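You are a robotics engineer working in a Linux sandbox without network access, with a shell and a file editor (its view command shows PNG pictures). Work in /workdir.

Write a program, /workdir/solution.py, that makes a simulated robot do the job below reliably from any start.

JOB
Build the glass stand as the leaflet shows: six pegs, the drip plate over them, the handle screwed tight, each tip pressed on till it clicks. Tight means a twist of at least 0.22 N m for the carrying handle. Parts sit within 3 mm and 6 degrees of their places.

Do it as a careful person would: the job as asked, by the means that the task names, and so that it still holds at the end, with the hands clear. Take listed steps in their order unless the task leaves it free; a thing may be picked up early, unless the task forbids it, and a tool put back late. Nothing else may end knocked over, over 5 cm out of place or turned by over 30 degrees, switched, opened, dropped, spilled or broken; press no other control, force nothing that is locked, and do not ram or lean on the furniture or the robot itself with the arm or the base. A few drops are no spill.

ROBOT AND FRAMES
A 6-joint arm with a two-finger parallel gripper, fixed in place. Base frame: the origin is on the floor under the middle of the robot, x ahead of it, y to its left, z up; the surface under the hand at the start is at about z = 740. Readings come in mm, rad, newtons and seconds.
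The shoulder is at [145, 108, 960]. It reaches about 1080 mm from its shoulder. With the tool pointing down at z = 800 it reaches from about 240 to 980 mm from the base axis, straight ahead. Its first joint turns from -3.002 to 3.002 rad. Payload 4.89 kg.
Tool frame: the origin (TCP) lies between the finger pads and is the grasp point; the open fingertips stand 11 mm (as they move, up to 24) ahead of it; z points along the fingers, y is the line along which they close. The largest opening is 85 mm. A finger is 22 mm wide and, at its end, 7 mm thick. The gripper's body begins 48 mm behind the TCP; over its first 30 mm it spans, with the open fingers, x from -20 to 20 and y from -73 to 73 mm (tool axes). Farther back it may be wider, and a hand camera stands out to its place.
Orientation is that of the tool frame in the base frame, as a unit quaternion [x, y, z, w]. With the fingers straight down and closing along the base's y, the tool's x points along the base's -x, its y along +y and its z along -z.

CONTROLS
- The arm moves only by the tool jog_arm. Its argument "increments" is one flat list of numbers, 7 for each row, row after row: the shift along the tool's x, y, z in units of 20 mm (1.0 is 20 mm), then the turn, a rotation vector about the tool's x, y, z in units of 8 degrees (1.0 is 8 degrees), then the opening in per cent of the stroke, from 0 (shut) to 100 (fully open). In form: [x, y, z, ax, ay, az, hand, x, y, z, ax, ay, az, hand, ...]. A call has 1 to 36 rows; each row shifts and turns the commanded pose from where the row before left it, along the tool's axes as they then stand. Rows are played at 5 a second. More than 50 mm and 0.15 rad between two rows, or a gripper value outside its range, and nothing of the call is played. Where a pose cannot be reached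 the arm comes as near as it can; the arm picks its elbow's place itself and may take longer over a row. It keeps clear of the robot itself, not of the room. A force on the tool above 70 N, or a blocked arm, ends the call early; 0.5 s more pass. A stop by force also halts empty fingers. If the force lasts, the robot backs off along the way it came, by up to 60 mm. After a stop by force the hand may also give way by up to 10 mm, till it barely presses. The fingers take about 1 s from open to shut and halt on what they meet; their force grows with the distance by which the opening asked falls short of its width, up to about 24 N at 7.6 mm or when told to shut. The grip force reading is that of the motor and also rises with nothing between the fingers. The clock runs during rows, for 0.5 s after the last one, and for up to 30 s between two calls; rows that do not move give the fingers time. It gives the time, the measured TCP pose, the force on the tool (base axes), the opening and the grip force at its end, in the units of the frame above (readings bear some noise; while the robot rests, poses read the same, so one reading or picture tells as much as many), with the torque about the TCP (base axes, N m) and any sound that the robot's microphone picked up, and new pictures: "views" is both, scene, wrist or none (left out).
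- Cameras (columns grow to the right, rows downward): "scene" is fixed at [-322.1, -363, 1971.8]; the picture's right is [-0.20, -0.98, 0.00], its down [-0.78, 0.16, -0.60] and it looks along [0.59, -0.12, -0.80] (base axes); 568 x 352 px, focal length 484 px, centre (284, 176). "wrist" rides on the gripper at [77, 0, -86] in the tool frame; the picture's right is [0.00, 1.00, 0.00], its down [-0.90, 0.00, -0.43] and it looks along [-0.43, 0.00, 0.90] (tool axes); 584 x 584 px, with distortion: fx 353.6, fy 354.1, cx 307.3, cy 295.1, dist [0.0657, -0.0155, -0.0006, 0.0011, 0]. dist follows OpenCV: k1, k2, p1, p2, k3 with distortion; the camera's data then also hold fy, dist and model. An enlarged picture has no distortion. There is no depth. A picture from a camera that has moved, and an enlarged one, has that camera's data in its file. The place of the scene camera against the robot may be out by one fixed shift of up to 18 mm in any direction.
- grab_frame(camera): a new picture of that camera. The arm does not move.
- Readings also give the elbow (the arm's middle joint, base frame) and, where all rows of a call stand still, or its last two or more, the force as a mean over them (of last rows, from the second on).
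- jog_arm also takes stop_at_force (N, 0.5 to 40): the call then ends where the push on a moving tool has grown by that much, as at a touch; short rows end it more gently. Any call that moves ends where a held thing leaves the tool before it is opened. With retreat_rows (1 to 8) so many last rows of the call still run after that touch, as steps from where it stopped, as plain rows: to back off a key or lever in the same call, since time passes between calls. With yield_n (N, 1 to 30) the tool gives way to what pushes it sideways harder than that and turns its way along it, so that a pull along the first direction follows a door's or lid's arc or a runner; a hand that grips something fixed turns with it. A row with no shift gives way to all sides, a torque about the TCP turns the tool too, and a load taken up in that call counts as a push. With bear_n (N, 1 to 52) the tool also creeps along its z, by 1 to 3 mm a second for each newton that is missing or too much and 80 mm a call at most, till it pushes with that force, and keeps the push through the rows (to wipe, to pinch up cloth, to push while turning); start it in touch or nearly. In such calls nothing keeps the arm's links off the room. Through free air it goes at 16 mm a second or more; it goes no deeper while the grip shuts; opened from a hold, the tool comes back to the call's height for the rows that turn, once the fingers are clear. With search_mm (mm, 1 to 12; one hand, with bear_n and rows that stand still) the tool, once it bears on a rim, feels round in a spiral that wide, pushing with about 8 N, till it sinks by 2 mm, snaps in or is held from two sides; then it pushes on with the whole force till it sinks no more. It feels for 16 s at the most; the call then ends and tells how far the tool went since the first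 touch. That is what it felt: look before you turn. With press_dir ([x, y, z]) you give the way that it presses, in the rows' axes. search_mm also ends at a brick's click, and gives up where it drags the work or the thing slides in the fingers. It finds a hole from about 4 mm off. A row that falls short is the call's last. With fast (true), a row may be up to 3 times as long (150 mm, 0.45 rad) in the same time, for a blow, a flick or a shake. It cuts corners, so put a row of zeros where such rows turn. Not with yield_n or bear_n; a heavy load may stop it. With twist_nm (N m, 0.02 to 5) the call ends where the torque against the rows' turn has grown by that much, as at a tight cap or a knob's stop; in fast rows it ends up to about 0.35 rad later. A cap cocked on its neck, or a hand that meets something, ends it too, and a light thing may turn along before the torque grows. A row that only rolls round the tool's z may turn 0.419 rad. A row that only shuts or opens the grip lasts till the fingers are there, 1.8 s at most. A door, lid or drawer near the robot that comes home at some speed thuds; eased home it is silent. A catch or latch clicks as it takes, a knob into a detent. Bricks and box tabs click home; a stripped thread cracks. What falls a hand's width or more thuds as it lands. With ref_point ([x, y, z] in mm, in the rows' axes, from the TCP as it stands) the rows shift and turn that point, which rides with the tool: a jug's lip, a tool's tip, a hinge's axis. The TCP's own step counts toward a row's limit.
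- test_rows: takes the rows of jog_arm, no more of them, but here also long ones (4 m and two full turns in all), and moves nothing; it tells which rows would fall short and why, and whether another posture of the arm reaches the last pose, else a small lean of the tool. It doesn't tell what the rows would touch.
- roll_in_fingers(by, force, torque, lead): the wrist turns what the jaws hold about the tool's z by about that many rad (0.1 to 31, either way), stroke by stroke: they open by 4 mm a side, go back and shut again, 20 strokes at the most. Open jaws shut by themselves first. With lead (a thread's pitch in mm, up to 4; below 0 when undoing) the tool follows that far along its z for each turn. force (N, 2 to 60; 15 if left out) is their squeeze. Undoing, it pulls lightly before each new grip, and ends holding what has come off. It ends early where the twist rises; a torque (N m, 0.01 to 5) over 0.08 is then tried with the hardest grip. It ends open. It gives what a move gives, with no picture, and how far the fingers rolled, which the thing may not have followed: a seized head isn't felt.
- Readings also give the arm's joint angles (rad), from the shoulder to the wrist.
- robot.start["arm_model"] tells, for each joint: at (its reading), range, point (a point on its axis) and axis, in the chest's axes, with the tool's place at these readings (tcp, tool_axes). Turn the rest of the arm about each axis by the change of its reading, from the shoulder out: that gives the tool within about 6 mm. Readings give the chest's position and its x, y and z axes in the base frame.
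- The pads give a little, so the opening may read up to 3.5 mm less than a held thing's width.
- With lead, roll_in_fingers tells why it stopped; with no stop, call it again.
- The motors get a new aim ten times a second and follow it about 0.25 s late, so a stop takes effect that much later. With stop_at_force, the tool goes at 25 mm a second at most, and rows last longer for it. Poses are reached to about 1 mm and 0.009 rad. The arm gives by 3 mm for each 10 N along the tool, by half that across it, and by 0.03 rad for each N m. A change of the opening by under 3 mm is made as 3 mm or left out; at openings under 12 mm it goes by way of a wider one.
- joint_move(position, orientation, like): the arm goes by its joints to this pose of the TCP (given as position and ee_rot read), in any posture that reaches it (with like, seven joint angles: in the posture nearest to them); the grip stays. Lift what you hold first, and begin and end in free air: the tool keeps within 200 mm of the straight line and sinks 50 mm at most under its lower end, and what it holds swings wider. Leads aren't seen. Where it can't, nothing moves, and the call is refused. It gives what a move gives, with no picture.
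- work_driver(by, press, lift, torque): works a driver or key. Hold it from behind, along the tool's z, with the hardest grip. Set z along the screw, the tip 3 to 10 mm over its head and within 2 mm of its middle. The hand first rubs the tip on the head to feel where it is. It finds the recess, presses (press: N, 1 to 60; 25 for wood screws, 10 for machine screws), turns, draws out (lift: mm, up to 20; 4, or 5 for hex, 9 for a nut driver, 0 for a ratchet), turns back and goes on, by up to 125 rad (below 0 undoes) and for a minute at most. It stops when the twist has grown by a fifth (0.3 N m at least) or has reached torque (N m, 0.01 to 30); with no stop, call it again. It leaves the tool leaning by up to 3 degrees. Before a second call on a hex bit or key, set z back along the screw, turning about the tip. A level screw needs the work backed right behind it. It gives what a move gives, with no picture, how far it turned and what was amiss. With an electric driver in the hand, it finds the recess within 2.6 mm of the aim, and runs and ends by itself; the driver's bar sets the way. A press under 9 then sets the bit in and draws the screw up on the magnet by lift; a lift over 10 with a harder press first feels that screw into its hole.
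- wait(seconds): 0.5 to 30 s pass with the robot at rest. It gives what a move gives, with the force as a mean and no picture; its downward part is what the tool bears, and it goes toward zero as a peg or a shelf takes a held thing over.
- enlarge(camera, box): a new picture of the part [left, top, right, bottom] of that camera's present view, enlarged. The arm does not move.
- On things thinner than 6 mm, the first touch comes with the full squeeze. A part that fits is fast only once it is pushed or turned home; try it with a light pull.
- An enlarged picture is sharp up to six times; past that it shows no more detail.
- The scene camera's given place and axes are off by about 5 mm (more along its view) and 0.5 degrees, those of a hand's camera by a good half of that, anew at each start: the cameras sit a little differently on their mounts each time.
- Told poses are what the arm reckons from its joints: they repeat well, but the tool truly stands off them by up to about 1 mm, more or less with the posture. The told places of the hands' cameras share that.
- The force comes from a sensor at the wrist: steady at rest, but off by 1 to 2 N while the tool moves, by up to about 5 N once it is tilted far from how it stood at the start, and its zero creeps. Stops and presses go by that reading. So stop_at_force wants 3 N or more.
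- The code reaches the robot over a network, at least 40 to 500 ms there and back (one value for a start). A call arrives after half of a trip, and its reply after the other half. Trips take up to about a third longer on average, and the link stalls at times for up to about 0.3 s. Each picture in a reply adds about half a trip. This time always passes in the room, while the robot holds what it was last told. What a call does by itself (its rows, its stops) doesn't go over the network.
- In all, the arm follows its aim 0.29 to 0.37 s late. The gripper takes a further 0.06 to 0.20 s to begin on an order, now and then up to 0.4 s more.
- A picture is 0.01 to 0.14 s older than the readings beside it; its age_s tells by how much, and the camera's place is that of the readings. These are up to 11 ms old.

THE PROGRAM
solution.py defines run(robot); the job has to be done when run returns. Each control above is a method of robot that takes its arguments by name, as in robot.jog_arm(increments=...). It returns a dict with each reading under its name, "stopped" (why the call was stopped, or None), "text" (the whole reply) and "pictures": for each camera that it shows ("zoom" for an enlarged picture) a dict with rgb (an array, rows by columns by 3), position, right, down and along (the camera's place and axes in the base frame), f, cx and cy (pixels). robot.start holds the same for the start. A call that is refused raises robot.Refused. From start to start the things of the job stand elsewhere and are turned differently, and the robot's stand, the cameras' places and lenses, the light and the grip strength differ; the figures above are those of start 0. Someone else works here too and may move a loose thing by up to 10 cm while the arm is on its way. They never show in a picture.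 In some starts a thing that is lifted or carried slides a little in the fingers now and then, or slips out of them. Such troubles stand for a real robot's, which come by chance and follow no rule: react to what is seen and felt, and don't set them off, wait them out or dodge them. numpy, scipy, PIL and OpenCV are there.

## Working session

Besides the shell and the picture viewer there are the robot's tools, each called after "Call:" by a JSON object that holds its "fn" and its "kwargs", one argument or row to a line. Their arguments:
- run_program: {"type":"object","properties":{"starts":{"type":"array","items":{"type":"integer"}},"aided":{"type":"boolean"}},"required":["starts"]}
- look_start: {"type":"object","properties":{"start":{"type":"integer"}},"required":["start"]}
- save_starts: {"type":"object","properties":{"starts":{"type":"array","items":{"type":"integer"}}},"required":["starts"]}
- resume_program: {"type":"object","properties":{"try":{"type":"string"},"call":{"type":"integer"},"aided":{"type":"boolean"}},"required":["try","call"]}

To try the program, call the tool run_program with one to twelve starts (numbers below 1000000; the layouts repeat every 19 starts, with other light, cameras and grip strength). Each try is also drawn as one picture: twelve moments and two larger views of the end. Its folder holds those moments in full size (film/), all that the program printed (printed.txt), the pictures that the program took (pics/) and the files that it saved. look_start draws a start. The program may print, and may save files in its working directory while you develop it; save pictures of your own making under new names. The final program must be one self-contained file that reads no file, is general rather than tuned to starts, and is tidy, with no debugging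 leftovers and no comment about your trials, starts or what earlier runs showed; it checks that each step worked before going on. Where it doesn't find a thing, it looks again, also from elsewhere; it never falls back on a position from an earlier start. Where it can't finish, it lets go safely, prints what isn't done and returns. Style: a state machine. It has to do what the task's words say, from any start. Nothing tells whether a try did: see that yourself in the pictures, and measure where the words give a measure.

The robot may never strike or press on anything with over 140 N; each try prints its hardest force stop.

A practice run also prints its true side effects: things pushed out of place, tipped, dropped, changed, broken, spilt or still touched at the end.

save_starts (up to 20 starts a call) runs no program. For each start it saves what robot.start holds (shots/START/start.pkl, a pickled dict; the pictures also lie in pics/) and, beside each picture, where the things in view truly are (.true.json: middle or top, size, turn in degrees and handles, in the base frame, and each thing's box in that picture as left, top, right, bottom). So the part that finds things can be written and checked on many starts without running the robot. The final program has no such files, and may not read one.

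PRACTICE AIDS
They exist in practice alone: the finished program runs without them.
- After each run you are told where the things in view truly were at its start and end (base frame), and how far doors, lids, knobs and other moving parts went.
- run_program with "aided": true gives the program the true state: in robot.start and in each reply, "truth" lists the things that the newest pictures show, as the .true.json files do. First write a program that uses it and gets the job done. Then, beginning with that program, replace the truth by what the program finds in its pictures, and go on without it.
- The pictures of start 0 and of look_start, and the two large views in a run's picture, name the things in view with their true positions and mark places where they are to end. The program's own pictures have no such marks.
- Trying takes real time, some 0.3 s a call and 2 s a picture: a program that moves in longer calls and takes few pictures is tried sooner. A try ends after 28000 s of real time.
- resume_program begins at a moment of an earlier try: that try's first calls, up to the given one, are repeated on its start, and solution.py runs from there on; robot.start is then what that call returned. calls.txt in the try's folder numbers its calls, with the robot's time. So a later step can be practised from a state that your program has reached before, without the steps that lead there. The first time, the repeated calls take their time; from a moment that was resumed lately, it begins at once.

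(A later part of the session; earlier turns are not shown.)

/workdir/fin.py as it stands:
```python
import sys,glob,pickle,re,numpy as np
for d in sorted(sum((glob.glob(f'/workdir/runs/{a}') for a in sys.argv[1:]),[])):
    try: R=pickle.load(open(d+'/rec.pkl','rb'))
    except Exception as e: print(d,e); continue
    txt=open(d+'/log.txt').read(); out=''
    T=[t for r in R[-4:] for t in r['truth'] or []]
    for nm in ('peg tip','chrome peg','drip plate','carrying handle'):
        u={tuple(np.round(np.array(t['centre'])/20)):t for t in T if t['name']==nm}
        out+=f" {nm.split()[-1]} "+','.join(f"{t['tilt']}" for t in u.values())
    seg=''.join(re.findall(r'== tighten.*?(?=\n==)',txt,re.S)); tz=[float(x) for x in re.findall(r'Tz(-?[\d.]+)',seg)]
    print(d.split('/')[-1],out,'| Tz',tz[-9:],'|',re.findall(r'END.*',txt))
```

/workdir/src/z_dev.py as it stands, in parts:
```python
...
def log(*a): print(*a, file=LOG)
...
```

Call:
{"fn": "run_program", "kwargs": {
  "starts": [48,49,50,51,52,53,54,55,56,62,63,64],
  "aided": true
}}

```text
start 48: the program ran to its end; ended at 700 s after 366 calls; force stops 0; side effects: none; picture: runs/014_start48/film.png
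truly, at the start (base frame, mm): chrome peg middle [434.0, -624.0, 813.0], turned -135.0 degrees; chrome peg middle [398.0, -660.0, 813.0], turned -135.0 degrees; chrome peg middle [363.0, -695.0, 813.0], turned -135.0 degrees; chrome peg middle [469.0, -660.0, 813.0], turned -135.0 degrees; chrome peg middle [434.0, -695.0, 813.0], turned -135.0 degrees; chrome peg middle [398.0, -730.0, 813.0], turned -135.0 degrees; drip plate middle [796.0, -284.0, 752.0], turned -46.0 degrees; carrying handle middle [604.0, -185.0, 758.0], turned -87.0 degrees; peg tip middle [528.0, -727.0, 750.0], turned -21.0 degrees; peg tip middle [384.0, -572.0, 750.0], turned 56.0 degrees; peg tip middle [361.0, -482.0, 750.0], turned -166.0 degrees; peg tip middle [272.0, -631.0, 750.0], turned 78.0 degrees; peg tip middle [425.0, -377.0, 750.0], turned 15.0 degrees; peg tip middle [171.0, -592.0, 750.0], turned -155.0 degrees; glass stand base middle [564.0, -465.0, 771.0], turned -135.0 degrees
truly, at the end (base frame, mm): chrome peg middle [628.0, -401.0, 813.0], turned -135.0 degrees; chrome peg middle [651.0, -488.0, 813.0], turned -135.0 degrees; chrome peg middle [588.0, -552.0, 813.0], turned -135.0 degrees; chrome peg middle [541.0, -378.0, 813.0], turned -146.0 degrees; chrome peg middle [477.0, -442.0, 813.0], turned -135.0 degrees; chrome peg middle [501.0, -529.0, 813.0], turned -127.0 degrees; drip plate middle [564.0, -465.0, 778.0], turned -75.0 degrees; carrying handle middle [564.0, -465.0, 865.0], turned -172.0 degrees; peg tip middle [501.0, -529.0, 878.0], turned 159.0 degrees; peg tip middle [628.0, -401.0, 878.0], turned 175.0 degrees; peg tip middle [588.0, -552.0, 878.0], turned 130.0 degrees; peg tip middle [541.0, -378.0, 878.0], turned 3.0 degrees; peg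 tip middle [651.0, -488.0, 878.0], turned 1.0 degrees; peg tip middle [477.0, -442.0, 878.0], turned -140.0 degrees
The glass stand is built.

start 49: the program ran to its end; ended at 718 s after 399 calls; force stops 0; side effects: none; picture: runs/014_start49/film.png
truly, at the start (base frame, mm): chrome peg middle [469.0, -518.0, 813.0], turned -135.0 degrees; chrome peg middle [434.0, -553.0, 813.0], turned -135.0 degrees; chrome peg middle [398.0, -589.0, 813.0], turned -135.0 degrees; chrome peg middle [504.0, -553.0, 813.0], turned -135.0 degrees; chrome peg middle [469.0, -589.0, 813.0], turned -135.0 degrees; chrome peg middle [434.0, -624.0, 813.0], turned -135.0 degrees; drip plate middle [862.0, -132.0, 752.0], turned 64.0 degrees; carrying handle middle [537.0, -212.0, 758.0], turned -5.0 degrees; peg tip middle [413.0, -333.0, 750.0], turned 124.0 degrees; peg tip middle [550.0, -530.0, 750.0], turned -89.0 degrees; peg tip middle [592.0, -638.0, 750.0], turned -51.0 degrees; peg tip middle [410.0, -251.0, 750.0], turned 53.0 degrees; peg tip middle [689.0, -484.0, 750.0], turned 32.0 degrees; peg tip middle [530.0, -714.0, 750.0], turned -57.0 degrees
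truly, at the end (base frame, mm): chrome peg middle [664.0, -296.0, 813.0], turned -136.0 degrees; chrome peg middle [685.0, -383.0, 813.0], turned -136.0 degrees; chrome peg middle [620.0, -446.0, 813.0], turned -136.0 degrees; chrome peg middle [577.0, -271.0, 813.0], turned -136.0 degrees; chrome peg middle [512.0, -333.0, 813.0], turned -136.0 degrees; chrome peg middle [534.0, -421.0, 813.0], turned -136.0 degrees; drip plate middle [598.0, -358.0, 778.0], turned 44.0 degrees; carrying handle middle [599.0, -358.0, 865.0], turned 139.0 degrees; peg tip middle [664.0, -296.0, 878.0], turned -116.0 degrees; peg tip middle [621.0, -446.0, 878.0], turned 172.0 degrees; peg tip middle [577.0, -271.0, 878.0], turned -127.0 degrees; peg tip middle [534.0, -421.0, 878.0], turned -126.0 degrees; peg tip middle [686.0, -383.0, 878.0], turned -87.0 degrees; peg tip middle [512.0, -333.0, 878.0], turned -41.0 degrees
fetch: the fingers closed to 0.0 mm on the handle
The glass stand is built.

start 50: the program ran to its end; ended at 748 s after 363 calls; force stops 0; side effects: none; picture: runs/014_start50/film.png
truly, at the start (base frame, mm): chrome peg middle [363.0, -554.0, 813.0], turned -135.0 degrees; chrome peg middle [328.0, -589.0, 813.0], turned -135.0 degrees; chrome peg middle [292.0, -624.0, 813.0], turned -135.0 degrees; chrome peg middle [398.0, -589.0, 813.0], turned -135.0 degrees; chrome peg middle [363.0, -624.0, 813.0], turned -135.0 degrees; chrome peg middle [328.0, -660.0, 813.0], turned -135.0 degrees; drip plate middle [653.0, -159.0, 752.0], turned -147.0 degrees; carrying handle middle [278.0, -466.0, 758.0], turned 80.0 degrees; peg tip middle [443.0, -710.0, 750.0], turned -45.0 degrees; peg tip middle [371.0, -247.0, 750.0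], turned -177.0 degrees; peg tip middle [211.0, -549.0, 750.0], turned 38.0 degrees; peg tip middle [151.0, -515.0, 750.0], turned -85.0 degrees; peg tip middle [168.0, -401.0, 750.0], turned 146.0 degrees; peg tip middle [324.0, -325.0, 750.0], turned 84.0 degrees; glass stand base middle [494.0, -394.0, 771.0], turned -135.0 degrees
truly, at the end (base frame, mm): chrome peg middle [558.0, -331.0, 813.0], turned -135.0 degrees; chrome peg middle [581.0, -418.0, 813.0], turned -135.0 degrees; chrome peg middle [517.0, -482.0, 813.0], turned -135.0 degrees; chrome peg middle [470.0, -307.0, 813.0], turned -135.0 degrees; chrome peg middle [407.0, -371.0, 813.0], turned -135.0 degrees; chrome peg middle [430.0, -458.0, 813.0], turned -135.0 degrees; drip plate middle [494.0, -395.0, 778.0], turned -135.0 degrees; carrying handle middle [494.0, -394.0, 865.0], turned -164.0 degrees; peg tip middle [558.0, -331.0, 878.0], turned 61.0 degrees; peg tip middle [517.0, -482.0, 878.0], turned 123.0 degrees; peg tip middle [430.0, -458.0, 878.0], turned -143.0 degrees; peg tip middle [407.0, -371.0, 878.0], turned -70.0 degrees; peg tip middle [470.0, -307.0, 878.0], turned 73.0 degrees; peg tip middle [581.0, -418.0, 878.0], turned 55.0 degrees
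The glass stand is built.

start 51: the program ran to its end; ended at 664 s after 351 calls; force stops 0; side effects: none; picture: runs/014_start51/film.png
truly, at the start (base frame, mm): chrome peg middle [363.0, -554.0, 813.0], turned -135.0 degrees; chrome peg middle [327.0, -589.0, 813.0], turned -135.0 degrees; chrome peg middle [292.0, -624.0, 813.0], turned -135.0 degrees; chrome peg middle [398.0, -589.0, 813.0], turned -135.0 degrees; chrome peg middle [363.0, -624.0, 813.0], turned -135.0 degrees; chrome peg middle [327.0, -660.0, 813.0], turned -135.0 degrees; drip plate middle [716.0, -102.0, 752.0], turned -179.0 degrees; carrying handle middle [563.0, -239.0, 815.0], turned -143.0 degrees; peg tip middle [450.0, -181.0, 750.0], turned -21.0 degrees; peg tip middle [217.0, -670.0, 750.0], turned -156.0 degrees; peg tip middle [325.0, -262.0, 750.0], turned 48.0 degrees; peg tip middle [155.0, -527.0, 750.0], turned 61.0 degrees; peg tip middle [291.0, -417.0, 750.0], turned 125.0 degrees; peg tip middle [161.0, -594.0, 750.0], turned -128.0 degrees
truly, at the end (base frame, mm): chrome peg middle [557.0, -331.0, 813.0], turned -135.0 degrees; chrome peg middle [581.0, -418.0, 813.0], turned -135.0 degrees; chrome peg middle [517.0, -482.0, 813.0], turned -135.0 degrees; chrome peg middle [470.0, -308.0, 813.0], turned -135.0 degrees; chrome peg middle [406.0, -371.0, 813.0], turned -135.0 degrees; chrome peg middle [430.0, -458.0, 813.0], turned -135.0 degrees; drip plate middle [494.0, -395.0, 778.0], turned 165.0 degrees; carrying handle middle [494.0, -395.0, 865.0], turned -142.0 degrees; peg tip middle [557.0, -331.0, 878.0], turned 102.0 degrees; peg tip middle [406.0, -371.0, 878.0], turned -140.0 degrees; peg tip middle [517.0,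 -482.0, 878.0], turned -11.0 degrees; peg tip middle [430.0, -458.0, 878.0], turned -118.0 degrees; peg tip middle [581.0, -418.0, 878.0], turned 95.0 degrees; peg tip middle [470.0, -308.0, 878.0], turned 158.0 degrees
The glass stand is built.

start 52: the program ran to its end; ended at 655 s after 365 calls; force stops 0; side effects: none; picture: runs/014_start52/film.png
truly, at the start (base frame, mm): chrome peg middle [433.0, -554.0, 813.0], turned -135.0 degrees; chrome peg middle [398.0, -589.0, 813.0], turned -135.0 degrees; chrome peg middle [363.0, -624.0, 813.0], turned -135.0 degrees; chrome peg middle [469.0, -589.0, 813.0], turned -135.0 degrees; chrome peg middle [433.0, -624.0, 813.0], turned -135.0 degrees; chrome peg middle [398.0, -660.0, 813.0], turned -135.0 degrees; drip plate middle [783.0, -129.0, 752.0], turned -50.0 degrees; carrying handle middle [696.0, -282.0, 758.0], turned 107.0 degrees; peg tip middle [233.0, -513.0, 750.0], turned 150.0 degrees; peg tip middle [316.0, -471.0, 750.0], turned 40.0 degrees; peg tip middle [303.0, -365.0, 750.0], turned -167.0 degrees; peg tip middle [548.0, -595.0, 750.0], turned 168.0 degrees; peg tip middle [394.0, -276.0, 750.0], turned 105.0 degrees; peg tip middle [282.0, -418.0, 750.0], turned -72.0 degrees
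truly, at the end (base frame, mm): chrome peg middle [628.0, -331.0, 813.0], turned -135.0 degrees; chrome peg middle [651.0, -418.0, 813.0], turned -135.0 degrees; chrome peg middle [588.0, -482.0, 813.0], turned -135.0 degrees; chrome peg middle [541.0, -307.0, 813.0], turned -135.0 degrees; chrome peg middle [477.0, -371.0, 813.0], turned -135.0 degrees; chrome peg middle [501.0, -458.0, 813.0], turned -135.0 degrees; drip plate middle [565.0, -394.0, 778.0], turned -75.0 degrees; carrying handle middle [564.0, -395.0, 865.0], turned -153.0 degrees; peg tip middle [477.0, -371.0, 878.0], turned 164.0 degrees; peg tip middle [628.0, -331.0, 878.0], turned 159.0 degrees; peg tip middle [501.0, -458.0, 878.0], turned 14.0 degrees; peg tip middle [652.0, -418.0, 878.0], turned 139.0 degrees; peg tip middle [588.0, -482.0, 878.0], turned 44.0 degrees; peg tip middle [541.0, -307.0, 878.0], turned -145.0 degrees
The glass stand is built.

start 53: the program ran to its end; ended at 793 s after 466 calls; force stops 0; side effects: gr handle on the floor; picture: runs/014_start53/film.png
truly, at the start (base frame, mm): chrome peg middle [433.0, -624.0, 813.0], turned -135.0 degrees; chrome peg middle [398.0, -660.0, 813.0], turned -135.0 degrees; chrome peg middle [363.0, -695.0, 813.0], turned -135.0 degrees; chrome peg middle [469.0, -660.0, 813.0], turned -135.0 degrees; chrome peg middle [433.0, -695.0, 813.0], turned -135.0 degrees; chrome peg middle [398.0, -730.0, 813.0], turned -135.0 degrees; drip plate middle [775.0, -157.0, 752.0], turned 126.0 degrees; carrying handle middle [515.0, -266.0, 758.0], turned 87.0 degrees; peg tip middle [218.0, -656.0, 750.0], turned -126.0 degrees; peg tip middle [345.0, -417.0, 750.0], turned -156.0 degrees; peg tip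 middle [262.0, -554.0, 750.0], turned -144.0 degrees; peg tip middle [607.0, -640.0, 750.0], turned -14.0 degrees; peg tip middle [501.0, -729.0, 750.0], turned -173.0 degrees; peg tip middle [278.0, -674.0, 750.0], turned 45.0 degrees
truly, at the end (base frame, mm): chrome peg middle [628.0, -402.0, 813.0], turned -135.0 degrees; chrome peg middle [651.0, -488.0, 813.0], turned -135.0 degrees; chrome peg middle [587.0, -552.0, 813.0], turned -135.0 degrees; chrome peg middle [541.0, -378.0, 813.0], turned -125.0 degrees; chrome peg middle [477.0, -442.0, 813.0], turned -145.0 degrees; chrome peg middle [500.0, -529.0, 813.0], turned -135.0 degrees; drip plate middle [563.0, -465.0, 778.0], turned 105.0 degrees; carrying handle middle [278.0, 4.0, 18.0], turned -171.0 degrees; peg tip middle [218.0, -656.0, 750.0], turned -126.0 degrees; peg tip middle [345.0, -417.0, 750.0], turned -156.0 degrees; peg tip middle [262.0, -554.0, 750.0], turned -144.0 degrees; peg tip middle [607.0, -640.0, 750.0], turned -14.0 degrees; peg tip middle [501.0, -729.0, 750.0], turned -173.0 degrees; peg tip middle [278.0, -674.0, 750.0], turned 45.0 degrees
fetch: the peg is no longer where it was seen
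set_down: there is no clear way
set_down: there is no clear way
set_down: there is no clear way
set_down: there is no clear way
set_down: there is no clear way
set_down: there is no clear way
recover: the arm did not get where it was sent (stopped in row 6: the held thing left the tool; the commanded pose is now the measured one)
fetch: there is no room to take the handle
fetch: there is no room to take the handle
fetch: there is no room to take the handle
fetch: the handle is no longer where it was seen
fetch: there is no room to take the handle
choose: no handle was found
Not done: 1 x handle, 6 x tip.

start 54: the program ran to its end; ended at 1145 s after 531 calls; force stops 0; side effects: none; picture: runs/014_start54/film.png
truly, at the start (base frame, mm): chrome peg middle [434.0, -553.0, 813.0], turned -135.0 degrees; chrome peg middle [398.0, -589.0, 813.0], turned -135.0 degrees; chrome peg middle [363.0, -624.0, 813.0], turned -135.0 degrees; chrome peg middle [469.0, -589.0, 813.0], turned -135.0 degrees; chrome peg middle [434.0, -624.0, 813.0], turned -135.0 degrees; chrome peg middle [398.0, -660.0, 813.0], turned -135.0 degrees; drip plate middle [745.0, -101.0, 752.0], turned 148.0 degrees; carrying handle middle [459.0, -207.0, 758.0], turned 86.0 degrees; peg tip middle [420.0, -725.0, 750.0], turned -106.0 degrees; peg tip middle [228.0, -447.0, 750.0], turned -14.0 degrees; peg tip middle [689.0, -511.0, 750.0], turned -92.0 degrees; peg tip middle [368.0, -397.0, 750.0], turned -64.0 degrees; peg tip middle [428.0, -492.0, 750.0], turned -33.0 degrees; peg tip middle [492.0, -702.0, 750.0], turned -170.0 degrees; glass stand base middle [564.0, -394.0, 771.0], turned -135.0 degrees
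truly, at the end (base frame, mm): chrome peg middle [625.0, -330.0, 813.0], turned -131.0 degrees; chrome peg middle [653.0, -416.0, 813.0], turned -132.0 degrees; chrome peg middle [593.0, -483.0, 813.0], turned -133.0 degrees; chrome peg middle [537.0, -312.0, 813.0], turned -132.0 degrees; chrome peg middle [477.0, -379.0, 813.0], turned -134.0 degrees; chrome peg middle [505.0, -464.0, 813.0], turned -133.0 degrees; drip plate middle [565.0, -398.0, 778.0], turned 168.0 degrees; carrying handle middle [565.0, -397.0, 865.0], turned -158.0 degrees; peg tip middle [476.0, -379.0, 878.0], turned 98.0 degrees; peg tip middle [537.0, -312.0, 878.0], turned -90.0 degrees; peg tip middle [593.0, -483.0, 878.0], turned 178.0 degrees; peg tip middle [625.0, -330.0, 878.0], turned -30.0 degrees; peg tip middle [653.0, -416.0, 878.0], turned -124.0 degrees; peg tip middle [505.0, -464.0, 878.0], turned 10.0 degrees
press_tip: the tip did not click
recover: the arm did not get where it was sent (out of reach)
press_tip: the tip did not click
recover: the arm did not get where it was sent (out of reach)
press_tip: the tip did not click
recover: the arm did not get where it was sent (out of reach)
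The glass stand is built.

start 55: the program ran to its end; ended at 705 s after 369 calls; force stops 0; side effects: none; picture: runs/014_start55/film.png
truly, at the start (base frame, mm): chrome peg middle [469.0, -589.0, 813.0], turned -135.0 degrees; chrome peg middle [433.0, -624.0, 813.0], turned -135.0 degrees; chrome peg middle [398.0, -660.0, 813.0], turned -135.0 degrees; chrome peg middle [504.0, -624.0, 813.0], turned -135.0 degrees; chrome peg middle [469.0, -660.0, 813.0], turned -135.0 degrees; chrome peg middle [433.0, -695.0, 813.0], turned -135.0 degrees; drip plate middle [870.0, -203.0, 752.0], turned -128.0 degrees; carrying handle middle [392.0, -332.0, 758.0], turned 23.0 degrees; peg tip middle [217.0, -643.0, 750.0], turned -92.0 degrees; peg tip middle [447.0, -493.0, 750.0], turned 57.0 degrees; peg tip middle [589.0, -652.0, 750.0], turned 38.0 degrees; peg tip middle [621.0, -245.0, 750.0], turned 0.0 degrees; peg tip middle [322.0, -556.0, 750.0], turned 69.0 degrees; peg tip middle [250.0, -480.0, 750.0], turned -25.0 degrees
truly, at the end (base frame, mm): chrome peg middle [663.0, -366.0, 813.0], turned -135.0 degrees; chrome peg middle [687.0, -453.0, 813.0], turned -135.0 degrees; chrome peg middle [623.0, -517.0, 813.0], turned -135.0 degrees; chrome peg middle [576.0, -343.0, 813.0], turned -135.0 degrees; chrome peg middle [513.0, -407.0, 813.0], turned -135.0 degrees; chrome peg middle [536.0, -494.0, 813.0], turned -135.0 degrees; drip plate middle [599.0, -431.0, 778.0], turned -135.0 degrees; carrying handle middle [600.0, -430.0, 865.0], turned 76.0 degrees; peg tip middle [513.0, -407.0, 878.0], turned -78.0 degrees; peg tip middle [687.0, -453.0, 878.0], turned 27.0 degrees; peg tip middle [664.0, -366.0, 878.0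], turned 157.0 degrees; peg tip middle [623.0, -517.0, 878.0], turned -59.0 degrees; peg tip middle [536.0, -494.0, 878.0], turned -111.0 degrees; peg tip middle [576.0, -343.0, 878.0], turned -100.0 degrees
The glass stand is built.

start 56: the program ran to its end; ended at 752 s after 361 calls; force stops 0; side effects: none; picture: runs/014_start56/film.png
truly, at the start (base frame, mm): chrome peg middle [328.0, -589.0, 813.0], turned -135.0 degrees; chrome peg middle [292.0, -624.0, 813.0], turned -135.0 degrees; chrome peg middle [257.0, -660.0, 813.0], turned -135.0 degrees; chrome peg middle [363.0, -624.0, 813.0], turned -135.0 degrees; chrome peg middle [328.0, -660.0, 813.0], turned -135.0 degrees; chrome peg middle [292.0, -695.0, 813.0], turned -135.0 degrees; drip plate middle [722.0, -214.0, 752.0], turned 57.0 degrees; carrying handle middle [550.0, -152.0, 758.0], turned 48.0 degrees; peg tip middle [423.0, -252.0, 750.0], turned 146.0 degrees; peg tip middle [401.0, -777.0, 750.0], turned -78.0 degrees; peg tip middle [431.0, -734.0, 750.0], turned -12.0 degrees; peg tip middle [165.0, -741.0, 750.0], turned -100.0 degrees; peg tip middle [69.0, -522.0, 750.0], turned -30.0 degrees; peg tip middle [151.0, -659.0, 750.0], turned 14.0 degrees; glass stand base middle [458.0, -430.0, 771.0], turned -135.0 degrees
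truly, at the end (base frame, mm): chrome peg middle [522.0, -366.0, 813.0], turned -135.0 degrees; chrome peg middle [545.0, -453.0, 813.0], turned -135.0 degrees; chrome peg middle [482.0, -517.0, 813.0], turned -135.0 degrees; chrome peg middle [435.0, -343.0, 813.0], turned -135.0 degrees; chrome peg middle [371.0, -407.0, 813.0], turned -135.0 degrees; chrome peg middle [395.0, -493.0, 813.0], turned -135.0 degrees; drip plate middle [457.0, -429.0, 778.0], turned 45.0 degrees; carrying handle middle [458.0, -430.0, 865.0], turned 175.0 degrees; peg tip middle [545.0, -453.0, 878.0], turned 116.0 degrees; peg tip middle [522.0, -366.0, 878.0], turned 42.0 degrees; peg tip middle [482.0, -517.0, 878.0], turned -100.0 degrees; peg tip middle [371.0, -407.0, 878.0], turned -71.0 degrees; peg tip middle [435.0, -343.0, 878.0], turned -119.0 degrees; peg tip middle [395.0, -493.0, 878.0], turned -166.0 degrees
The glass stand is built.

start 62: the program ran to its end; ended at 691 s after 363 calls; force stops 0; side effects: none; picture: runs/014_start62/film.png
truly, at the start (base frame, mm): chrome peg middle [434.0, -624.0, 813.0], turned -135.0 degrees; chrome peg middle [398.0, -660.0, 813.0], turned -135.0 degrees; chrome peg middle [363.0, -695.0, 813.0], turned -135.0 degrees; chrome peg middle [469.0, -660.0, 813.0], turned -135.0 degrees; chrome peg middle [434.0, -695.0, 813.0], turned -135.0 degrees; chrome peg middle [398.0, -730.0, 813.0], turned -135.0 degrees; drip plate middle [729.0, -203.0, 752.0], turned 37.0 degrees; carrying handle middle [434.0, -401.0, 758.0], turned -136.0 degrees; peg tip middle [185.0, -617.0, 750.0], turned 83.0 degrees; peg tip middle [529.0, -274.0, 750.0], turned -4.0 degrees; peg tip middle [318.0, -515.0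, 750.0], turned -174.0 degrees; peg tip middle [417.0, -790.0, 750.0], turned 104.0 degrees; peg tip middle [326.0, -416.0, 750.0], turned -180.0 degrees; peg tip middle [244.0, -482.0, 750.0], turned -110.0 degrees
truly, at the end (base frame, mm): chrome peg middle [628.0, -401.0, 813.0], turned -135.0 degrees; chrome peg middle [652.0, -488.0, 813.0], turned -135.0 degrees; chrome peg middle [588.0, -552.0, 813.0], turned -135.0 degrees; chrome peg middle [541.0, -378.0, 813.0], turned -135.0 degrees; chrome peg middle [478.0, -442.0, 813.0], turned -135.0 degrees; chrome peg middle [501.0, -529.0, 813.0], turned -135.0 degrees; drip plate middle [565.0, -465.0, 778.0], turned 45.0 degrees; carrying handle middle [564.0, -465.0, 865.0], turned -147.0 degrees; peg tip middle [478.0, -442.0, 878.0], turned 173.0 degrees; peg tip middle [652.0, -488.0, 878.0], turned -34.0 degrees; peg tip middle [628.0, -401.0, 878.0], turned -56.0 degrees; peg tip middle [541.0, -378.0, 878.0], turned -76.0 degrees; peg tip middle [588.0, -552.0, 878.0], turned 122.0 degrees; peg tip middle [501.0, -529.0, 878.0], turned 69.0 degrees
The glass stand is built.

start 63: the program ran to its end; ended at 820 s after 368 calls; force stops 0; side effects: none; picture: runs/014_start63/film.png
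truly, at the start (base frame, mm): chrome peg middle [363.0, -695.0, 813.0], turned -135.0 degrees; chrome peg middle [328.0, -730.0, 813.0], turned -135.0 degrees; chrome peg middle [292.0, -766.0, 813.0], turned -135.0 degrees; chrome peg middle [398.0, -730.0, 813.0], turned -135.0 degrees; chrome peg middle [363.0, -766.0, 813.0], turned -135.0 degrees; chrome peg middle [328.0, -801.0, 813.0], turned -135.0 degrees; drip plate middle [791.0, -268.0, 752.0], turned -173.0 degrees; carrying handle middle [560.0, -371.0, 758.0], turned -44.0 degrees; peg tip middle [454.0, -374.0, 750.0], turned 163.0 degrees; peg tip middle [335.0, -615.0, 750.0], turned -51.0 degrees; peg tip middle [276.0, -655.0, 750.0], turned -32.0 degrees; peg tip middle [472.0, -723.0, 750.0], turned -49.0 degrees; peg tip middle [577.0, -665.0, 750.0], turned -59.0 degrees; peg tip middle [187.0, -660.0, 750.0], turned 110.0 degrees
truly, at the end (base frame, mm): chrome peg middle [560.0, -473.0, 813.0], turned -136.0 degrees; chrome peg middle [582.0, -560.0, 813.0], turned -135.0 degrees; chrome peg middle [517.0, -623.0, 813.0], turned -135.0 degrees; chrome peg middle [473.0, -449.0, 813.0], turned -136.0 degrees; chrome peg middle [408.0, -512.0, 813.0], turned -136.0 degrees; chrome peg middle [431.0, -599.0, 813.0], turned -135.0 degrees; drip plate middle [496.0, -536.0, 778.0], turned 164.0 degrees; carrying handle middle [495.0, -536.0, 865.0], turned -1.0 degrees; peg tip middle [582.0, -560.0, 878.0], turned -90.0 degrees; peg tip middle [431.0, -599.0, 878.0], turned -169.0 degrees; peg tip middle [408.0, -512.0, 878.0], turned 90.0 degrees; peg tip middle [560.0, -473.0, 878.0], turned 148.0 degrees; peg tip middle [517.0, -623.0, 878.0], turned 121.0 degrees; peg tip middle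 [473.0, -449.0, 878.0], turned 79.0 degrees
The glass stand is built.

start 64: the program ran to its end; ended at 855 s after 456 calls; force stops 0; side effects: none; picture: runs/014_start64/film.png
truly, at the start (base frame, mm): chrome peg middle [398.0, -589.0, 813.0], turned -135.0 degrees; chrome peg middle [363.0, -624.0, 813.0], turned -135.0 degrees; chrome peg middle [327.0, -660.0, 813.0], turned -135.0 degrees; chrome peg middle [433.0, -624.0, 813.0], turned -135.0 degrees; chrome peg middle [398.0, -660.0, 813.0], turned -135.0 degrees; chrome peg middle [363.0, -695.0, 813.0], turned -135.0 degrees; drip plate middle [760.0, -218.0, 752.0], turned -48.0 degrees; carrying handle middle [410.0, -246.0, 752.0], turned 50.0 degrees; peg tip middle [253.0, -410.0, 750.0], turned -162.0 degrees; peg tip middle [139.0, -576.0, 750.0], turned 31.0 degrees; peg tip middle [171.0, -716.0, 750.0], turned 53.0 degrees; peg tip middle [370.0, -378.0, 750.0], turned 179.0 degrees; peg tip middle [315.0, -404.0, 750.0], turned 54.0 degrees; peg tip middle [461.0, -575.0, 750.0], turned -7.0 degrees; glass stand base middle [529.0, -430.0, 771.0], turned -135.0 degrees
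truly, at the end (base frame, mm): chrome peg middle [592.0, -367.0, 813.0], turned -135.0 degrees; chrome peg middle [615.0, -453.0, 813.0], turned -135.0 degrees; chrome peg middle [551.0, -517.0, 813.0], turned -135.0 degrees; chrome peg middle [505.0, -343.0, 813.0], turned -135.0 degrees; chrome peg middle [442.0, -406.0, 813.0], turned -136.0 degrees; chrome peg middle [465.0, -493.0, 813.0], turned -135.0 degrees; drip plate middle [527.0, -430.0, 778.0], turned -75.0 degrees; carrying handle middle [528.0, -430.0, 865.0], turned -179.0 degrees; peg tip middle [253.0, -410.0, 750.0], turned -162.0 degrees; peg tip middle [139.0, -576.0, 750.0], turned 31.0 degrees; peg tip middle [171.0, -716.0, 750.0], turned 53.0 degrees; peg tip middle [370.0, -378.0, 750.0], turned 179.0 degrees; peg tip middle [315.0, -404.0, 750.0], turned 54.0 degrees; peg tip middle [461.0, -575.0, 750.0], turned -7.0 degrees
fetch: the peg is no longer where it was seen
fetch: the peg is no longer where it was seen
fetch: the peg is no longer where it was seen
fetch: the peg is no longer where it was seen
fetch: there is no room to take the tip
fetch: there is no room to take the tip
fetch: there is no room to take the tip
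fetch: there is no room to take the tip
fetch: there is no room to take the tip
fetch: there is no room to take the tip
fetch: there is no room to take the tip
fetch: there is no room to take the tip
fetch: there is no room to take the tip
fetch: there is no room to take the tip
Not done: 6 x tip.
```

```bash
cd /workdir && cat > lg.sh <<'EOF'
#!/bin/bash
# lg.sh run pattern before after
grep -m${5:-1} -B$3 -A$4 "$2" runs/$1/log.txt | sed "s/'stop_at_force'/saf/; s/; the commanded pose is now the measured one//; s/; 's line, as far along as the tool got//; s/'bear_n'/bear/; s/stopped in row/st/" | cut -c1-${W:-200}
EOF
chmod +x lg.sh; ./lg.sh 014_start49 'TROUBLE' 22 0; echo; ./lg.sh 014_start54 '== set_plate' 0 40; python3 fin.py '014_*'
```

```text
  #159 [253.4] 2r g71  p[597.2, -360.1, 793.4] F[-0.4, -0.4, -0.3] Tz0.01 w60.5 j6 -1.068 
== survey #159 [253.4] 
  #161 [255.2] 5r g71  p[598.0, -360.0, 898.3] F[-0.8, 0.0, -0.3] Tz-0.03 w60.5 j6 -1.068 
  #162 [259.2] 17r g100  p[665.1, -80.0, 1099.3] F[-0.6, -0.2, -0.4] Tz-0.01 w85.1 j6 -1.803 
  #163 pic
  #165 [262.7] 13r g100  p[600.6, -297.5, 1099.3] F[-1.0, 0.1, -0.4] Tz-0.01 w85.1 j6 -1.831 
  #166 pic
  #168 [266.1] 13r g100  p[467.1, -480.2, 1099.6] F[-0.5, 0.2, -0.3] Tz-0.01 w85.1 j6 -1.854 
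  #169 pic
  #171 [269.5] 13r g100  p[280.0, -608.3, 1100.3] F[-0.4, 0.0, -0.2] Tz0.0 w85.1 j6 -1.864 
  #172 pic
  fitted {'peg': [0, 1, 2, 3, 4, 5], 'drip plate': [0], 'handle': [], 'tip': []} loose [('handle', 538, -213, 758, 89), ('tip', 530, -715, 750, 0), ('tip', 592, -639, 750, 0), ('tip', 689, -484, 750, 
== fetch #172 [269.5] handle[ 538. -213.  758.]
  #174 [272.8] 2r g100  p[280.1, -608.3, 1100.3] F[-0.2, 0.1, 0.0] Tz0.0 w85.1 j6 -1.864 
  #175 [277.7] 21r g40  p[521.5, -212.4, 879.0] F[0.4, -0.3, 1.0] Tz0.02 w33.9 j6 -0.717 
  #176 pic
  fit handle q0.70 d[0.54 0.17 1.3 ] tool[-19.72   1.8  150.84] ax[872.55  -0.62] err[ 1.23 -0.23 -0.82] tilt 90.6/90
  #177 [279.5] 5r g40  p[522.0, -211.7, 810.8] F[-0.1, -0.4, 0.5] Tz0.01 w33.9 j6 -0.714 
  #178 [280.6] 2r g40  p[522.3, -210.5, 810.6] F[-0.5, -0.4, 0.1] Tz0.02 w33.9 j6 -0.712 
  #179 [281.6] 2r g40  p[521.1, -210.1, 810.7] F[0.2, 0.0, 0.2] Tz0.0 w33.9 j6 -0.714 
  #180 [284.1] 9r g40 {saf: 5} p[521.3, -210.0, 769.7] F[-0.2, -0.1, 0.9] Tz0.02 w33.9 j6 -0.714 
  #181 [285.7] 2r g0  p[521.2, -210.0, 769.7] F[-0.2, -0.3, 0.8] Tz0.03 w0.0 j6 -0.714 
!! TROUBLE fetch the fingers closed to 0.0 mm on the handle

== set_plate #170 [307.8] 
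  #172 [313.7] 23r g0  p[564.7, -394.9, 926.3] F[0.1, -0.3, -1.1] Tz0.0 w35.9 j6 0.955 
  #173 pic
  fit drip plate q0.83 d[0.12 0.21 1.72] tool[ 0.4   0.29 28.02] ax[15.52 -3.48] err[0.15 0.68 1.28] tilt 0.6/0
  #174 [315.4] 2r g0  p[564.0, -395.3, 914.6] F[0.4, -0.5, -1.1] Tz0.0 w35.9 j6 0.951 
  #175 [320.8] 32r g0 {saf: 5} p[564.4, -395.8, 828.1] F[0.5, -0.1, -2.0] Tz-0.01 w35.9 j6 0.948 st 24: touch
  #176 [341.1] 4r g0 {bear: 12, 'search_mm': 4} p[561.5, -393.9, 793.7] F[-1.7, 0.0, 6.0] Tz0.0 w35.9 j6 0.953 the tool went since the first touch: [-2.9, 1.7, -1.7]
  #177 [342.3] 2r g0 {saf: 5} p[561.7, -393.7, 793.7] F[0.7, -0.4, 0.7] Tz0.03 w35.9 j6 0.955 st 2: touch
  #178 [344.4] 2r g71  p[562.4, -394.4, 793.7] F[0.4, -0.4, -0.3] Tz-0.01 w60.5 j6 0.955 
== survey #178 [344.4] 
  #180 [346.7] 5r g71  p[562.7, -395.0, 883.1] F[0.5, -0.1, -0.5] Tz0.0 w60.5 j6 0.955 
  #181 [354.8] 36r g100  p[646.7, -124.9, 1100.4] F[0.2, -1.0, -0.3] Tz0.0 w85.0 j6 -1.819 
  #182 [356.2] 3r g100  p[646.7, -125.0, 1100.4] F[0.0, -1.0, -0.2] Tz0.0 w85.0 j6 -1.819 
  #183 pic
  #185 [360.3] 13r g100  p[568.4, -333.9, 1099.5] F[0.2, 0.0, 0.2] Tz0.02 w85.0 j6 -1.852 
  #186 pic
  #188 [364.4] 13r g100  p[425.1, -503.8, 1099.8] F[0.6, -0.2, 0.2] Tz-0.01 w85.0 j6 -1.859 
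  #189 pic
  #191 [368.4] 13r g100  p[233.0, -616.5, 1099.9] F[0.8, 0.4, -0.3] Tz-0.01 w85.0 j6 -1.871 
  #192 pic
  #194 [378.9] 36r g100  p[346.1, -697.8, 1100.2] F[-0.3, -0.1, -0.2] Tz-0.01 w85.0 j6 1.323 
  #195 [380.4] 3r g100  p[346.1, -697.8, 1100.1] F[-0.4, -0.3, -0.5] Tz-0.01 w85.0 j6 1.323 
  #196 pic
  #198 [384.9] 15r g100  p[563.9, -536.5, 1099.7] F[0.0, -1.0, 0.0] Tz-0.02 w85.0 j6 1.33 
  #199 pic
  #201 [389.3] 15r g100  p[713.7, -310.2, 1099.4] F[-0.1, -0.9, -0.1] Tz-0.01 w85.0 j6 1.353 
  #202 pic
  #204 [393.8] 15r g100  p[776.5, -46.4, 1099.3] F[0.1, -0.6, 0.0] Tz-0.01 w85.0 j6 1.381 
  #205 pic
  fitted {'peg': [0, 1, 2, 3, 4, 5], 'drip plate': [0], 'handle': [], 'tip': []} loose [('handle', 460, -206, 759, 90), ('tip', 421, -726, 750, 0), ('tip', 228, -447, 750, 0), ('tip', 493, -702, 750, 
== fetch #205 [393.8] handle[ 460. -206.  759.]
  #207 [398.7] 2r g100  p[776.5, -46.4, 1099.3] F[-0.1, -0.7, 0.1] Tz-0.01 w85.0 j6 1.381 
  #208 [403.2] 18r g40  p[459.0, -223.0, 881.4] F[-0.9, 0.0, -0.8] Tz-0.02 w33.9 j6 0.604 
  #209 pic
  fit handle q0.71 d[-4.1   1.08 -4.46] tool[ 17.51  -3.99 156.18] ax[-826.8    27.03] err[-0.7   1.76  2.38] tilt 85.6/90
  #210 [405.5] 5r g40  p[457.4, -221.9, 815.3] F[-1.3, -0.6, -0.5] Tz-0.04 w33.9 j6 0.581 
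  #211 [408.2] 9r g40 {saf: 5} p[457.5, -222.1, 773.6] F[-1.7, -0.4, -0.3] Tz-0.04 w33.9 j6 0.581 
  #212 [410.1] 2r g0  p[457.5, -222.2, 773.4] F[-1.7, -0.4, -0.1] Tz-0.05 w14.0 j6 0.583 
== set_down #212 [410.1] 
  #214 [416.7] 27r g0  p[508.6, -194.6, 878.4] F[0.1, -2.3, 1.4] Tz0.07 w14.0 j6 0.358 
  #215 pic
014_start48  tip 0,0,0,0,0,0 peg 0,0,0,0,0,0 plate 0 handle 0 | Tz [0.01, 0.03, -0.02, -0.23, 0.29, 0.34, 0.43, 0.5, 0.0] | ['END troubles 0 calls 366 clock 700.0 cpu 15']
014_start49  tip 0,5,0,0,2,1 peg 0,0,0,0,0,0 plate 0 handle 0 | Tz [-0.02, -0.02, 0.0, -0.14, 0.18, 0.24, 0.34, 0.4, -0.01] | ['END troubles 1 calls 399 clock 718.1 cpu 18']
014_start50  tip 0,1,1,0,0,1 peg 0,0,0,0,0,0 plate 0 handle 0 | Tz [0.0, -0.13, 0.14, 0.23, 0.26, 0.36, 0.41, 0.48, -0.01] | ['END troubles 0 calls 363 clock 747.8 cpu 15']
014_start51  tip 0,1,1,0,1,0 peg 0,0,0,0,0,0 plate 0 handle 0 | Tz [0.0, 0.0, 0.0, 0.03, -0.24, 0.28, 0.35, 0.43, 0.0] | ['END troubles 0 calls 351 clock 664.4 cpu 14']
014_start52  tip 0,1,1,1,0,2 peg 0,0,0,0,0,0 plate 0 handle 0 | Tz [0.0, 0.0, -0.01, 0.0, -0.26, 0.27, 0.39, 0.5, 0.02] | ['END troubles 0 calls 365 clock 655.4 cpu 15']
014_start53  tip 0,0,0,0,0,0 peg 0,0,0,0,0,0 plate 0 handle 90 | Tz [] | ['END troubles 14 calls 466 clock 792.9 cpu 47']
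014_start54  tip 6,0,1,1,0,1 peg 0,0,0,0,0,0 plate 0 handle 0 | Tz [0.0, -0.05, -0.15, 0.19, 0.21, 0.32, 0.39, 0.45, 0.02] | ['END troubles 6 calls 531 clock 1145.2 cpu 29']
014_start55  tip 0,1,1,1,0,0 peg 0,0,0,0,0,0 plate 0 handle 0 | Tz [-0.21, 0.21, 0.28, 0.33, 0.37, 0.27, 0.39, 0.48, -0.01] | ['END troubles 0 calls 369 clock 704.8 cpu 15']
014_start56  tip 0,0,1,0,0,0 peg 0,0,0,0,0,0 plate 0 handle 0 | Tz [-0.01, 0.0, -0.01, -0.21, 0.27, 0.32, 0.41, 0.5, 0.0] | ['END troubles 0 calls 361 clock 752.1 cpu 15']
014_start62  tip 0,0,2,0,0,0 peg 0,0,0,0,0,0 plate 0 handle 0 | Tz [0.0, 0.05, 0.02, 0.02, 0.01, 0.04, -0.46, 0.59, 0.02] | ['END troubles 0 calls 363 clock 690.8 cpu 15']
014_start63  tip 0,0,3,1,0,2 peg 0,0,0,0,0,0 plate 0 handle 0 | Tz [0.01, 0.01, -0.01, -0.24, 0.28, 0.33, 0.38, 0.5, 0.01] | ['END troubles 0 calls 368 clock 820.2 cpu 15']
014_start64  tip 0,0,0,0,0,0 peg 0,0,0,0,0,0 plate 0 handle 0 | Tz [0.0, -0.01, 0.0, -0.18, 0.25, 0.31, 0.36, 0.46, 0.01] | ['END troubles 14 calls 456 clock 854.6 cpu 34']
```

```bash
cd /workdir && for d in runs/01[234]_*; do awk -v d=$(basename $d) '/^== /{st=$2} /search_mm/{print d, st; print "    " prev; print "    " $0} {prev=$0}' $d/log.txt; done | sed "s/'stop_at_force'/saf/; s/; the commanded pose is now the measured one//; s/; 's line, as far along as the tool got//; s/{'bear_n': 12, 'search_mm': 4}//; s/stopped in row/st/; s/the tool went since the first touch//; s/j6 [-0-9.]*//; s/Tz[-0-9.]*//" | cut -c1-150; ./lg.sh 014_start54 '== press_tip' 0 9 3
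```

```text
013_start47 set_plate
      #156 [283.3] 32r g0 {saf: 5} p[565.1, -393.8, 828.1] F[0.5, 0.9, -2.4]  w36.0  st 24: touch
      #157 [304.4] 4r g0  p[564.0, -394.6, 792.7] F[-2.3, 1.2, 6.9]  w36.0  : [-0.7, -0.6, -1.9]
014_start49 set_plate
      #156 [240.8] 32r g0 {saf: 5} p[600.1, -360.0, 826.6] F[-1.9, 0.4, -2.3]  w36.0  st 24: touch
      #157 [250.7] 4r g0  p[597.1, -360.1, 793.6] F[-0.2, -0.4, -1.4]  w36.0  : [-3.2, -0.4, -0.2] ; st 4: it sank and bears again, or is held from tw
014_start49 set_handle
      #230 [359.5] 5r g0 {saf: 5} p[599.6, -358.7, 944.1] F[0.0, -0.3, -1.3]  w36.0  st 4: touch
      #231 [376.9] 4r g0  p[597.7, -358.7, 938.9] F[2.4, 4.6, 5.6]  w36.0  : [-0.7, 1.6, 0.0]
014_start49 press_tip
      #311 [568.0] 9r g0 {saf: 5} p[623.5, -447.4, 906.3] F[-1.4, -0.4, -0.6]  w24.8  st 4: touch
      #312 [570.7] 4r g0  p[622.1, -447.7, 897.9] F[-1.1, -0.8, 0.9]  w24.3  : [-1.8, -0.1, -8.1] ; st 4: it sank and bears again, or is held from two
014_start49 press_tip
      #378 [682.9] 9r g0 {saf: 5} p[511.8, -335.5, 903.6] F[-0.1, 0.5, 0.2]  w24.8  st 4: touch
      #379 [685.7] 4r g0  p[512.6, -334.2, 897.4] F[0.1, 0.8, 0.8]  w24.8  : [0.7, 1.5, -5.1] ; st 4: it sank and bears again, or is held from two sid
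014_start52 set_plate
      #153 [243.4] 32r g0 {saf: 5} p[566.3, -394.4, 829.2] F[-1.9, -0.3, 0.2]  w36.0  st 24: touch
      #154 [247.2] 4r g0  p[565.1, -394.0, 795.3] F[-0.8, 0.1, 1.1]  w36.0  : [-1.0, 0.1, -33.7] ; st 4: it sank and bears again, or is held from two 
014_start53 set_plate
      #176 [281.2] 32r g0 {saf: 5} p[565.1, -465.4, 829.7] F[-0.2, 0.4, -1.4]  w36.0  st 24: touch
      #177 [289.0] 4r g0  p[562.6, -465.4, 795.8] F[0.5, -0.3, 0.9]  w36.0  : [-2.4, 0.0, -0.6] ; st 4: it sank and bears again, or is held from two s
014_start54 set_plate
      #175 [320.8] 32r g0 {saf: 5} p[564.4, -395.8, 828.1] F[0.5, -0.1, -2.0]  w35.9  st 24: touch
      #176 [341.1] 4r g0  p[561.5, -393.9, 793.7] F[-1.7, 0.0, 6.0]  w35.9  : [-2.9, 1.7, -1.7]
014_start54 set_handle
      #231 [447.3] 5r g0 {saf: 5} p[565.6, -392.8, 946.3] F[0.0, -0.3, 1.1]  w35.9  st 3: touch
      #232 [454.1] 4r g0  p[561.5, -392.5, 939.1] F[0.1, -0.4, 1.2]  w35.5  : [-4.0, 0.6, -7.1] ; st 4: it sank and bears again, or is held from two s
014_start54 press_tip
      #316 [669.3] 9r g0 {saf: 5} p[588.1, -481.9, 908.2] F[-0.2, -0.3, 1.0]  w24.2  st 4: touch
      #317 [678.4] 4r g0  p[592.8, -481.7, 895.7] F[0.2, -1.1, -3.6]  w24.2  : [4.5, -0.1, -12.6] ; st 4: it sank and bears again, or is held from two
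014_start54 press_tip
      #354 [746.7] 9r g0 {saf: 5} p[588.1, -482.6, 908.3] F[0.3, -0.4, 1.0]  w24.2  st 3: touch
      #355 [755.5] 4r g0  p[592.7, -483.4, 897.8] F[0.1, 0.4, 0.9]  w24.2  : [4.8, -0.5, -10.4] ; st 4: it sank and bears again, or is held from two s
014_start54 press_tip
      #374 [790.0] 9r g0 {saf: 5} p[628.7, -330.3, 908.0] F[0.3, -0.6, 0.6]  w24.6  st 3: touch
      #375 [799.1] 4r g0  p[624.5, -329.7, 893.5] F[-0.2, -0.4, 1.7]  w24.6  : [-4.4, 0.8, -14.3] ; heard: snap ; st 4: it sank and bears again, or is
014_start54 press_tip
      #415 [874.0] 9r g0 {saf: 5} p[627.7, -329.5, 907.4] F[-0.5, -0.6, 0.2]  w24.2  st 4: touch
      #416 [877.6] 4r g0  p[625.0, -330.2, 898.1] F[-0.7, -0.3, 1.3]  w24.2  : [-2.9, -0.2, -9.1] ; st 4: it sank and bears again, or is held from two
014_start54 press_tip
      #433 [912.2] 9r g0 {saf: 5} p[500.2, -457.9, 908.0] F[0.0, 0.0, 0.5]  w24.6  st 3: touch
      #434 [927.0] 4r g0  p[504.4, -463.8, 897.6] F[0.2, -0.4, 1.7]  w24.6  : [3.8, -5.4, -10.2] ; st 4: it sank and bears again, or is held from two 
014_start54 press_tip
      #451 [956.3] 9r g0 {saf: 5} p[539.1, -307.2, 908.0] F[0.1, -0.5, 0.4]  w25.0  st 3: touch
      #452 [965.7] 4r g0  p[536.4, -311.7, 897.4] F[-0.2, -0.8, 1.6]  w25.0  : [-3.5, -4.3, -10.2] ; st 4: it sank and bears again, or is held from tw
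014_start54 press_tip
      #469 [996.5] 9r g0 {saf: 5} p[477.2, -371.1, 908.2] F[0.0, 0.0, 0.5]  w25.0  st 3: touch
      #470 [1012.7] 4r g0  p[476.9, -378.3, 893.8] F[0.4, -1.2, 1.2]  w25.0  : [-0.3, -6.9, -14.3] ; heard: snap ; st 4: it sank and bears again, or i
014_start54 press_tip
      #510 [1092.8] 9r g0 {saf: 5} p[476.1, -371.0, 907.7] F[-0.3, 0.0, 0.9]  w25.0  st 4: touch
      #511 [1108.5] 4r g0  p[474.9, -378.0, 897.6] F[0.6, -0.8, 0.9]  w24.6  : [-1.6, -6.5, -9.9] ; st 4: it sank and bears again, or is held from two
014_start56 set_plate
      #152 [279.6] 32r g0 {saf: 5} p[460.3, -429.4, 827.5] F[0.8, 0.7, -0.8]  w35.9  st 24: touch
      #153 [287.4] 4r g0  p[458.2, -429.2, 793.9] F[1.9, -0.5, -0.6]  w35.9  : [-2.0, 0.2, -0.2] ; st 4: it sank and bears again, or is held from two 
014_start63 set_plate
      #152 [291.8] 32r g0 {saf: 5} p[495.0, -535.6, 828.2] F[-1.0, 1.0, -1.3]  w36.0  st 24: touch
      #153 [312.8] 4r g0  p[495.7, -535.9, 793.2] F[-10.4, 10.3, 6.6]  w36.0  : [0.9, -0.4, -1.8]
014_start63 press_tip
      #330 [742.4] 9r g0 {saf: 5} p[406.0, -512.3, 905.7] F[0.9, 0.3, -0.4]  w24.0  st 4: touch
      #331 [745.9] 4r g0  p[407.6, -512.0, 897.2] F[0.2, 0.8, 0.9]  w24.0  : [2.2, 0.1, -8.6] ; st 4: it sank and bears again, or is held from two sid
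014_start63 press_tip
      #347 [776.0] 9r g0 {saf: 5} p[470.6, -449.2, 907.1] F[1.0, 0.7, -1.1]  w24.8  st 4: touch
      #348 [779.8] 4r g0  p[472.7, -449.2, 898.3] F[0.2, 0.4, 1.5]  w24.8  : [1.4, 0.1, -5.6] ; st 4: it sank and bears again, or is held from two sid
014_start64 set_plate
      #231 [409.5] 32r g0 {saf: 5} p[530.5, -429.9, 828.7] F[-0.3, 0.2, -1.5]  w36.0  st 24: touch
      #232 [419.4] 4r g0  p[527.0, -429.6, 794.6] F[0.6, -0.1, -0.5]  w36.0  : [-3.1, 0.3, -0.3] ; st 4: it sank and bears again, or is held from two 
== press_tip #297 [632.3] 
  #299 [639.4] 29r g0  p[651.4, -417.2, 951.3] F[0.2, -0.6, -0.2] Tz0.02 w20.7 j6 -0.539 
  #300 pic
  fit tip q0.86 d[-0.03 -0.27  1.85] tool[-0.62 -0.27 24.19] ax[-2.81  0.  ] err[-0.97  0.3   1.62] tilt 0.3/0
  #301 [641.4] 4r g0  p[651.1, -417.2, 909.8] F[0.4, -0.4, 0.0] Tz0.01 w23.8 j6 -0.539 
  #302 [643.1] 9r g0 {saf: 5} p[651.4, -416.5, 903.1] F[-0.6, 2.8, 0.6] Tz-0.01 w24.2 j6 -0.539 st 5: touch
  #303 [646.2] 11r g0  p[651.3, -417.1, 893.2] F[-0.5, 3.5, 12.2] Tz0.03 w24.2 j6 -0.539 heard: snap
  #304 [647.5] 2r g0  p[651.0, -416.8, 893.3] F[0.4, 3.1, 0.4] Tz0.01 w24.2 j6 -0.539 
  #305 [648.8] 2r g52  p[651.0, -417.5, 893.2] F[0.1, 0.1, 0.2] Tz0.0 w44.1 j6 -0.539 
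== fetch #305 [648.8] tip[ 689. -511.  750.]
--
== press_tip #311 [659.3] 
  #313 [665.7] 26r g0  p[588.4, -481.8, 953.1] F[0.4, -0.5, -1.0] Tz-0.04 w20.7 j6 0.38 
  #314 pic
  fit tip q0.77 d[ 0.01 -0.06  1.51] tool[ 0.55  0.   25.33] ax[-0.26  0.  ] err[-0.69  0.7   1.27] tilt 0.2/0
  #315 [667.8] 4r g0  p[588.0, -482.0, 911.5] F[0.0, -0.7, -0.1] Tz0.01 w23.8 j6 0.379 
  #316 [669.3] 9r g0 {saf: 5} p[588.1, -481.9, 908.2] F[-0.2, -0.3, 1.0] Tz0.02 w24.2 j6 0.379 st 4: touch
  #317 [678.4] 4r g0 {bear: 12, 'search_mm': 4} p[592.8, -481.7, 895.7] F[0.2, -1.1, -3.6] Tz0.02 w24.2 j6 0.386 the tool went since the first touch: [4.5, -0.1, -12.6] ; st 4: it sank and bears again
  #318 [679.9] 5r g0 {saf: 5} p[592.9, -482.4, 894.3] F[-0.2, -0.2, -3.3] Tz0.01 w24.2 j6 0.386 heard: snap ; st 4: touch
  #319 [682.0] 6r g0  p[593.6, -483.0, 894.1] F[-1.1, 1.3, 9.2] Tz0.0 w24.2 j6 0.386 
  #320 [683.7] 4r g0  p[593.6, -482.9, 894.0] F[-1.3, 0.8, 12.2] Tz0.0 w24.2 j6 0.386 
--
== press_tip #349 [737.0] 
  #351 [743.3] 26r g0  p[587.9, -482.3, 952.5] F[0.4, -0.3, -0.9] Tz-0.01 w20.7 j6 0.382 
  #352 pic
  fit tip q0.82 d[-0.02  0.58  1.86] tool[ 0.85  0.13 24.88] ax[2.5 0. ] err[-0.21  0.62  1.13] tilt 0.0/0
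  #353 [745.4] 4r g0  p[588.1, -482.4, 911.2] F[0.1, -0.6, 0.0] Tz0.01 w23.8 j6 0.382 
  #354 [746.7] 9r g0 {saf: 5} p[588.1, -482.6, 908.3] F[0.3, -0.4, 1.0] Tz0.0 w24.2 j6 0.382 st 3: touch
  #355 [755.5] 4r g0 {bear: 12, 'search_mm': 4} p[592.7, -483.4, 897.8] F[0.1, 0.4, 0.9] Tz0.0 w24.2 j6 0.384 the tool went since the first touch: [4.8, -0.5, -10.4] ; st 4: it sank and bears again, o
  #356 [756.8] 6r g0 {saf: 5} p[592.8, -483.4, 898.1] F[0.1, 0.3, 0.5] Tz0.0 w24.2 j6 0.384 st 3: touch
  #357 [759.2] 8r g0  p[593.2, -483.8, 893.8] F[-0.4, 1.2, 12.3] Tz0.01 w24.2 j6 0.384 heard: snap
  #358 [760.5] 2r g0  p[593.1, -483.5, 893.8] F[0.0, 0.6, 0.1] Tz0.0 w24.2 j6 0.384 
```

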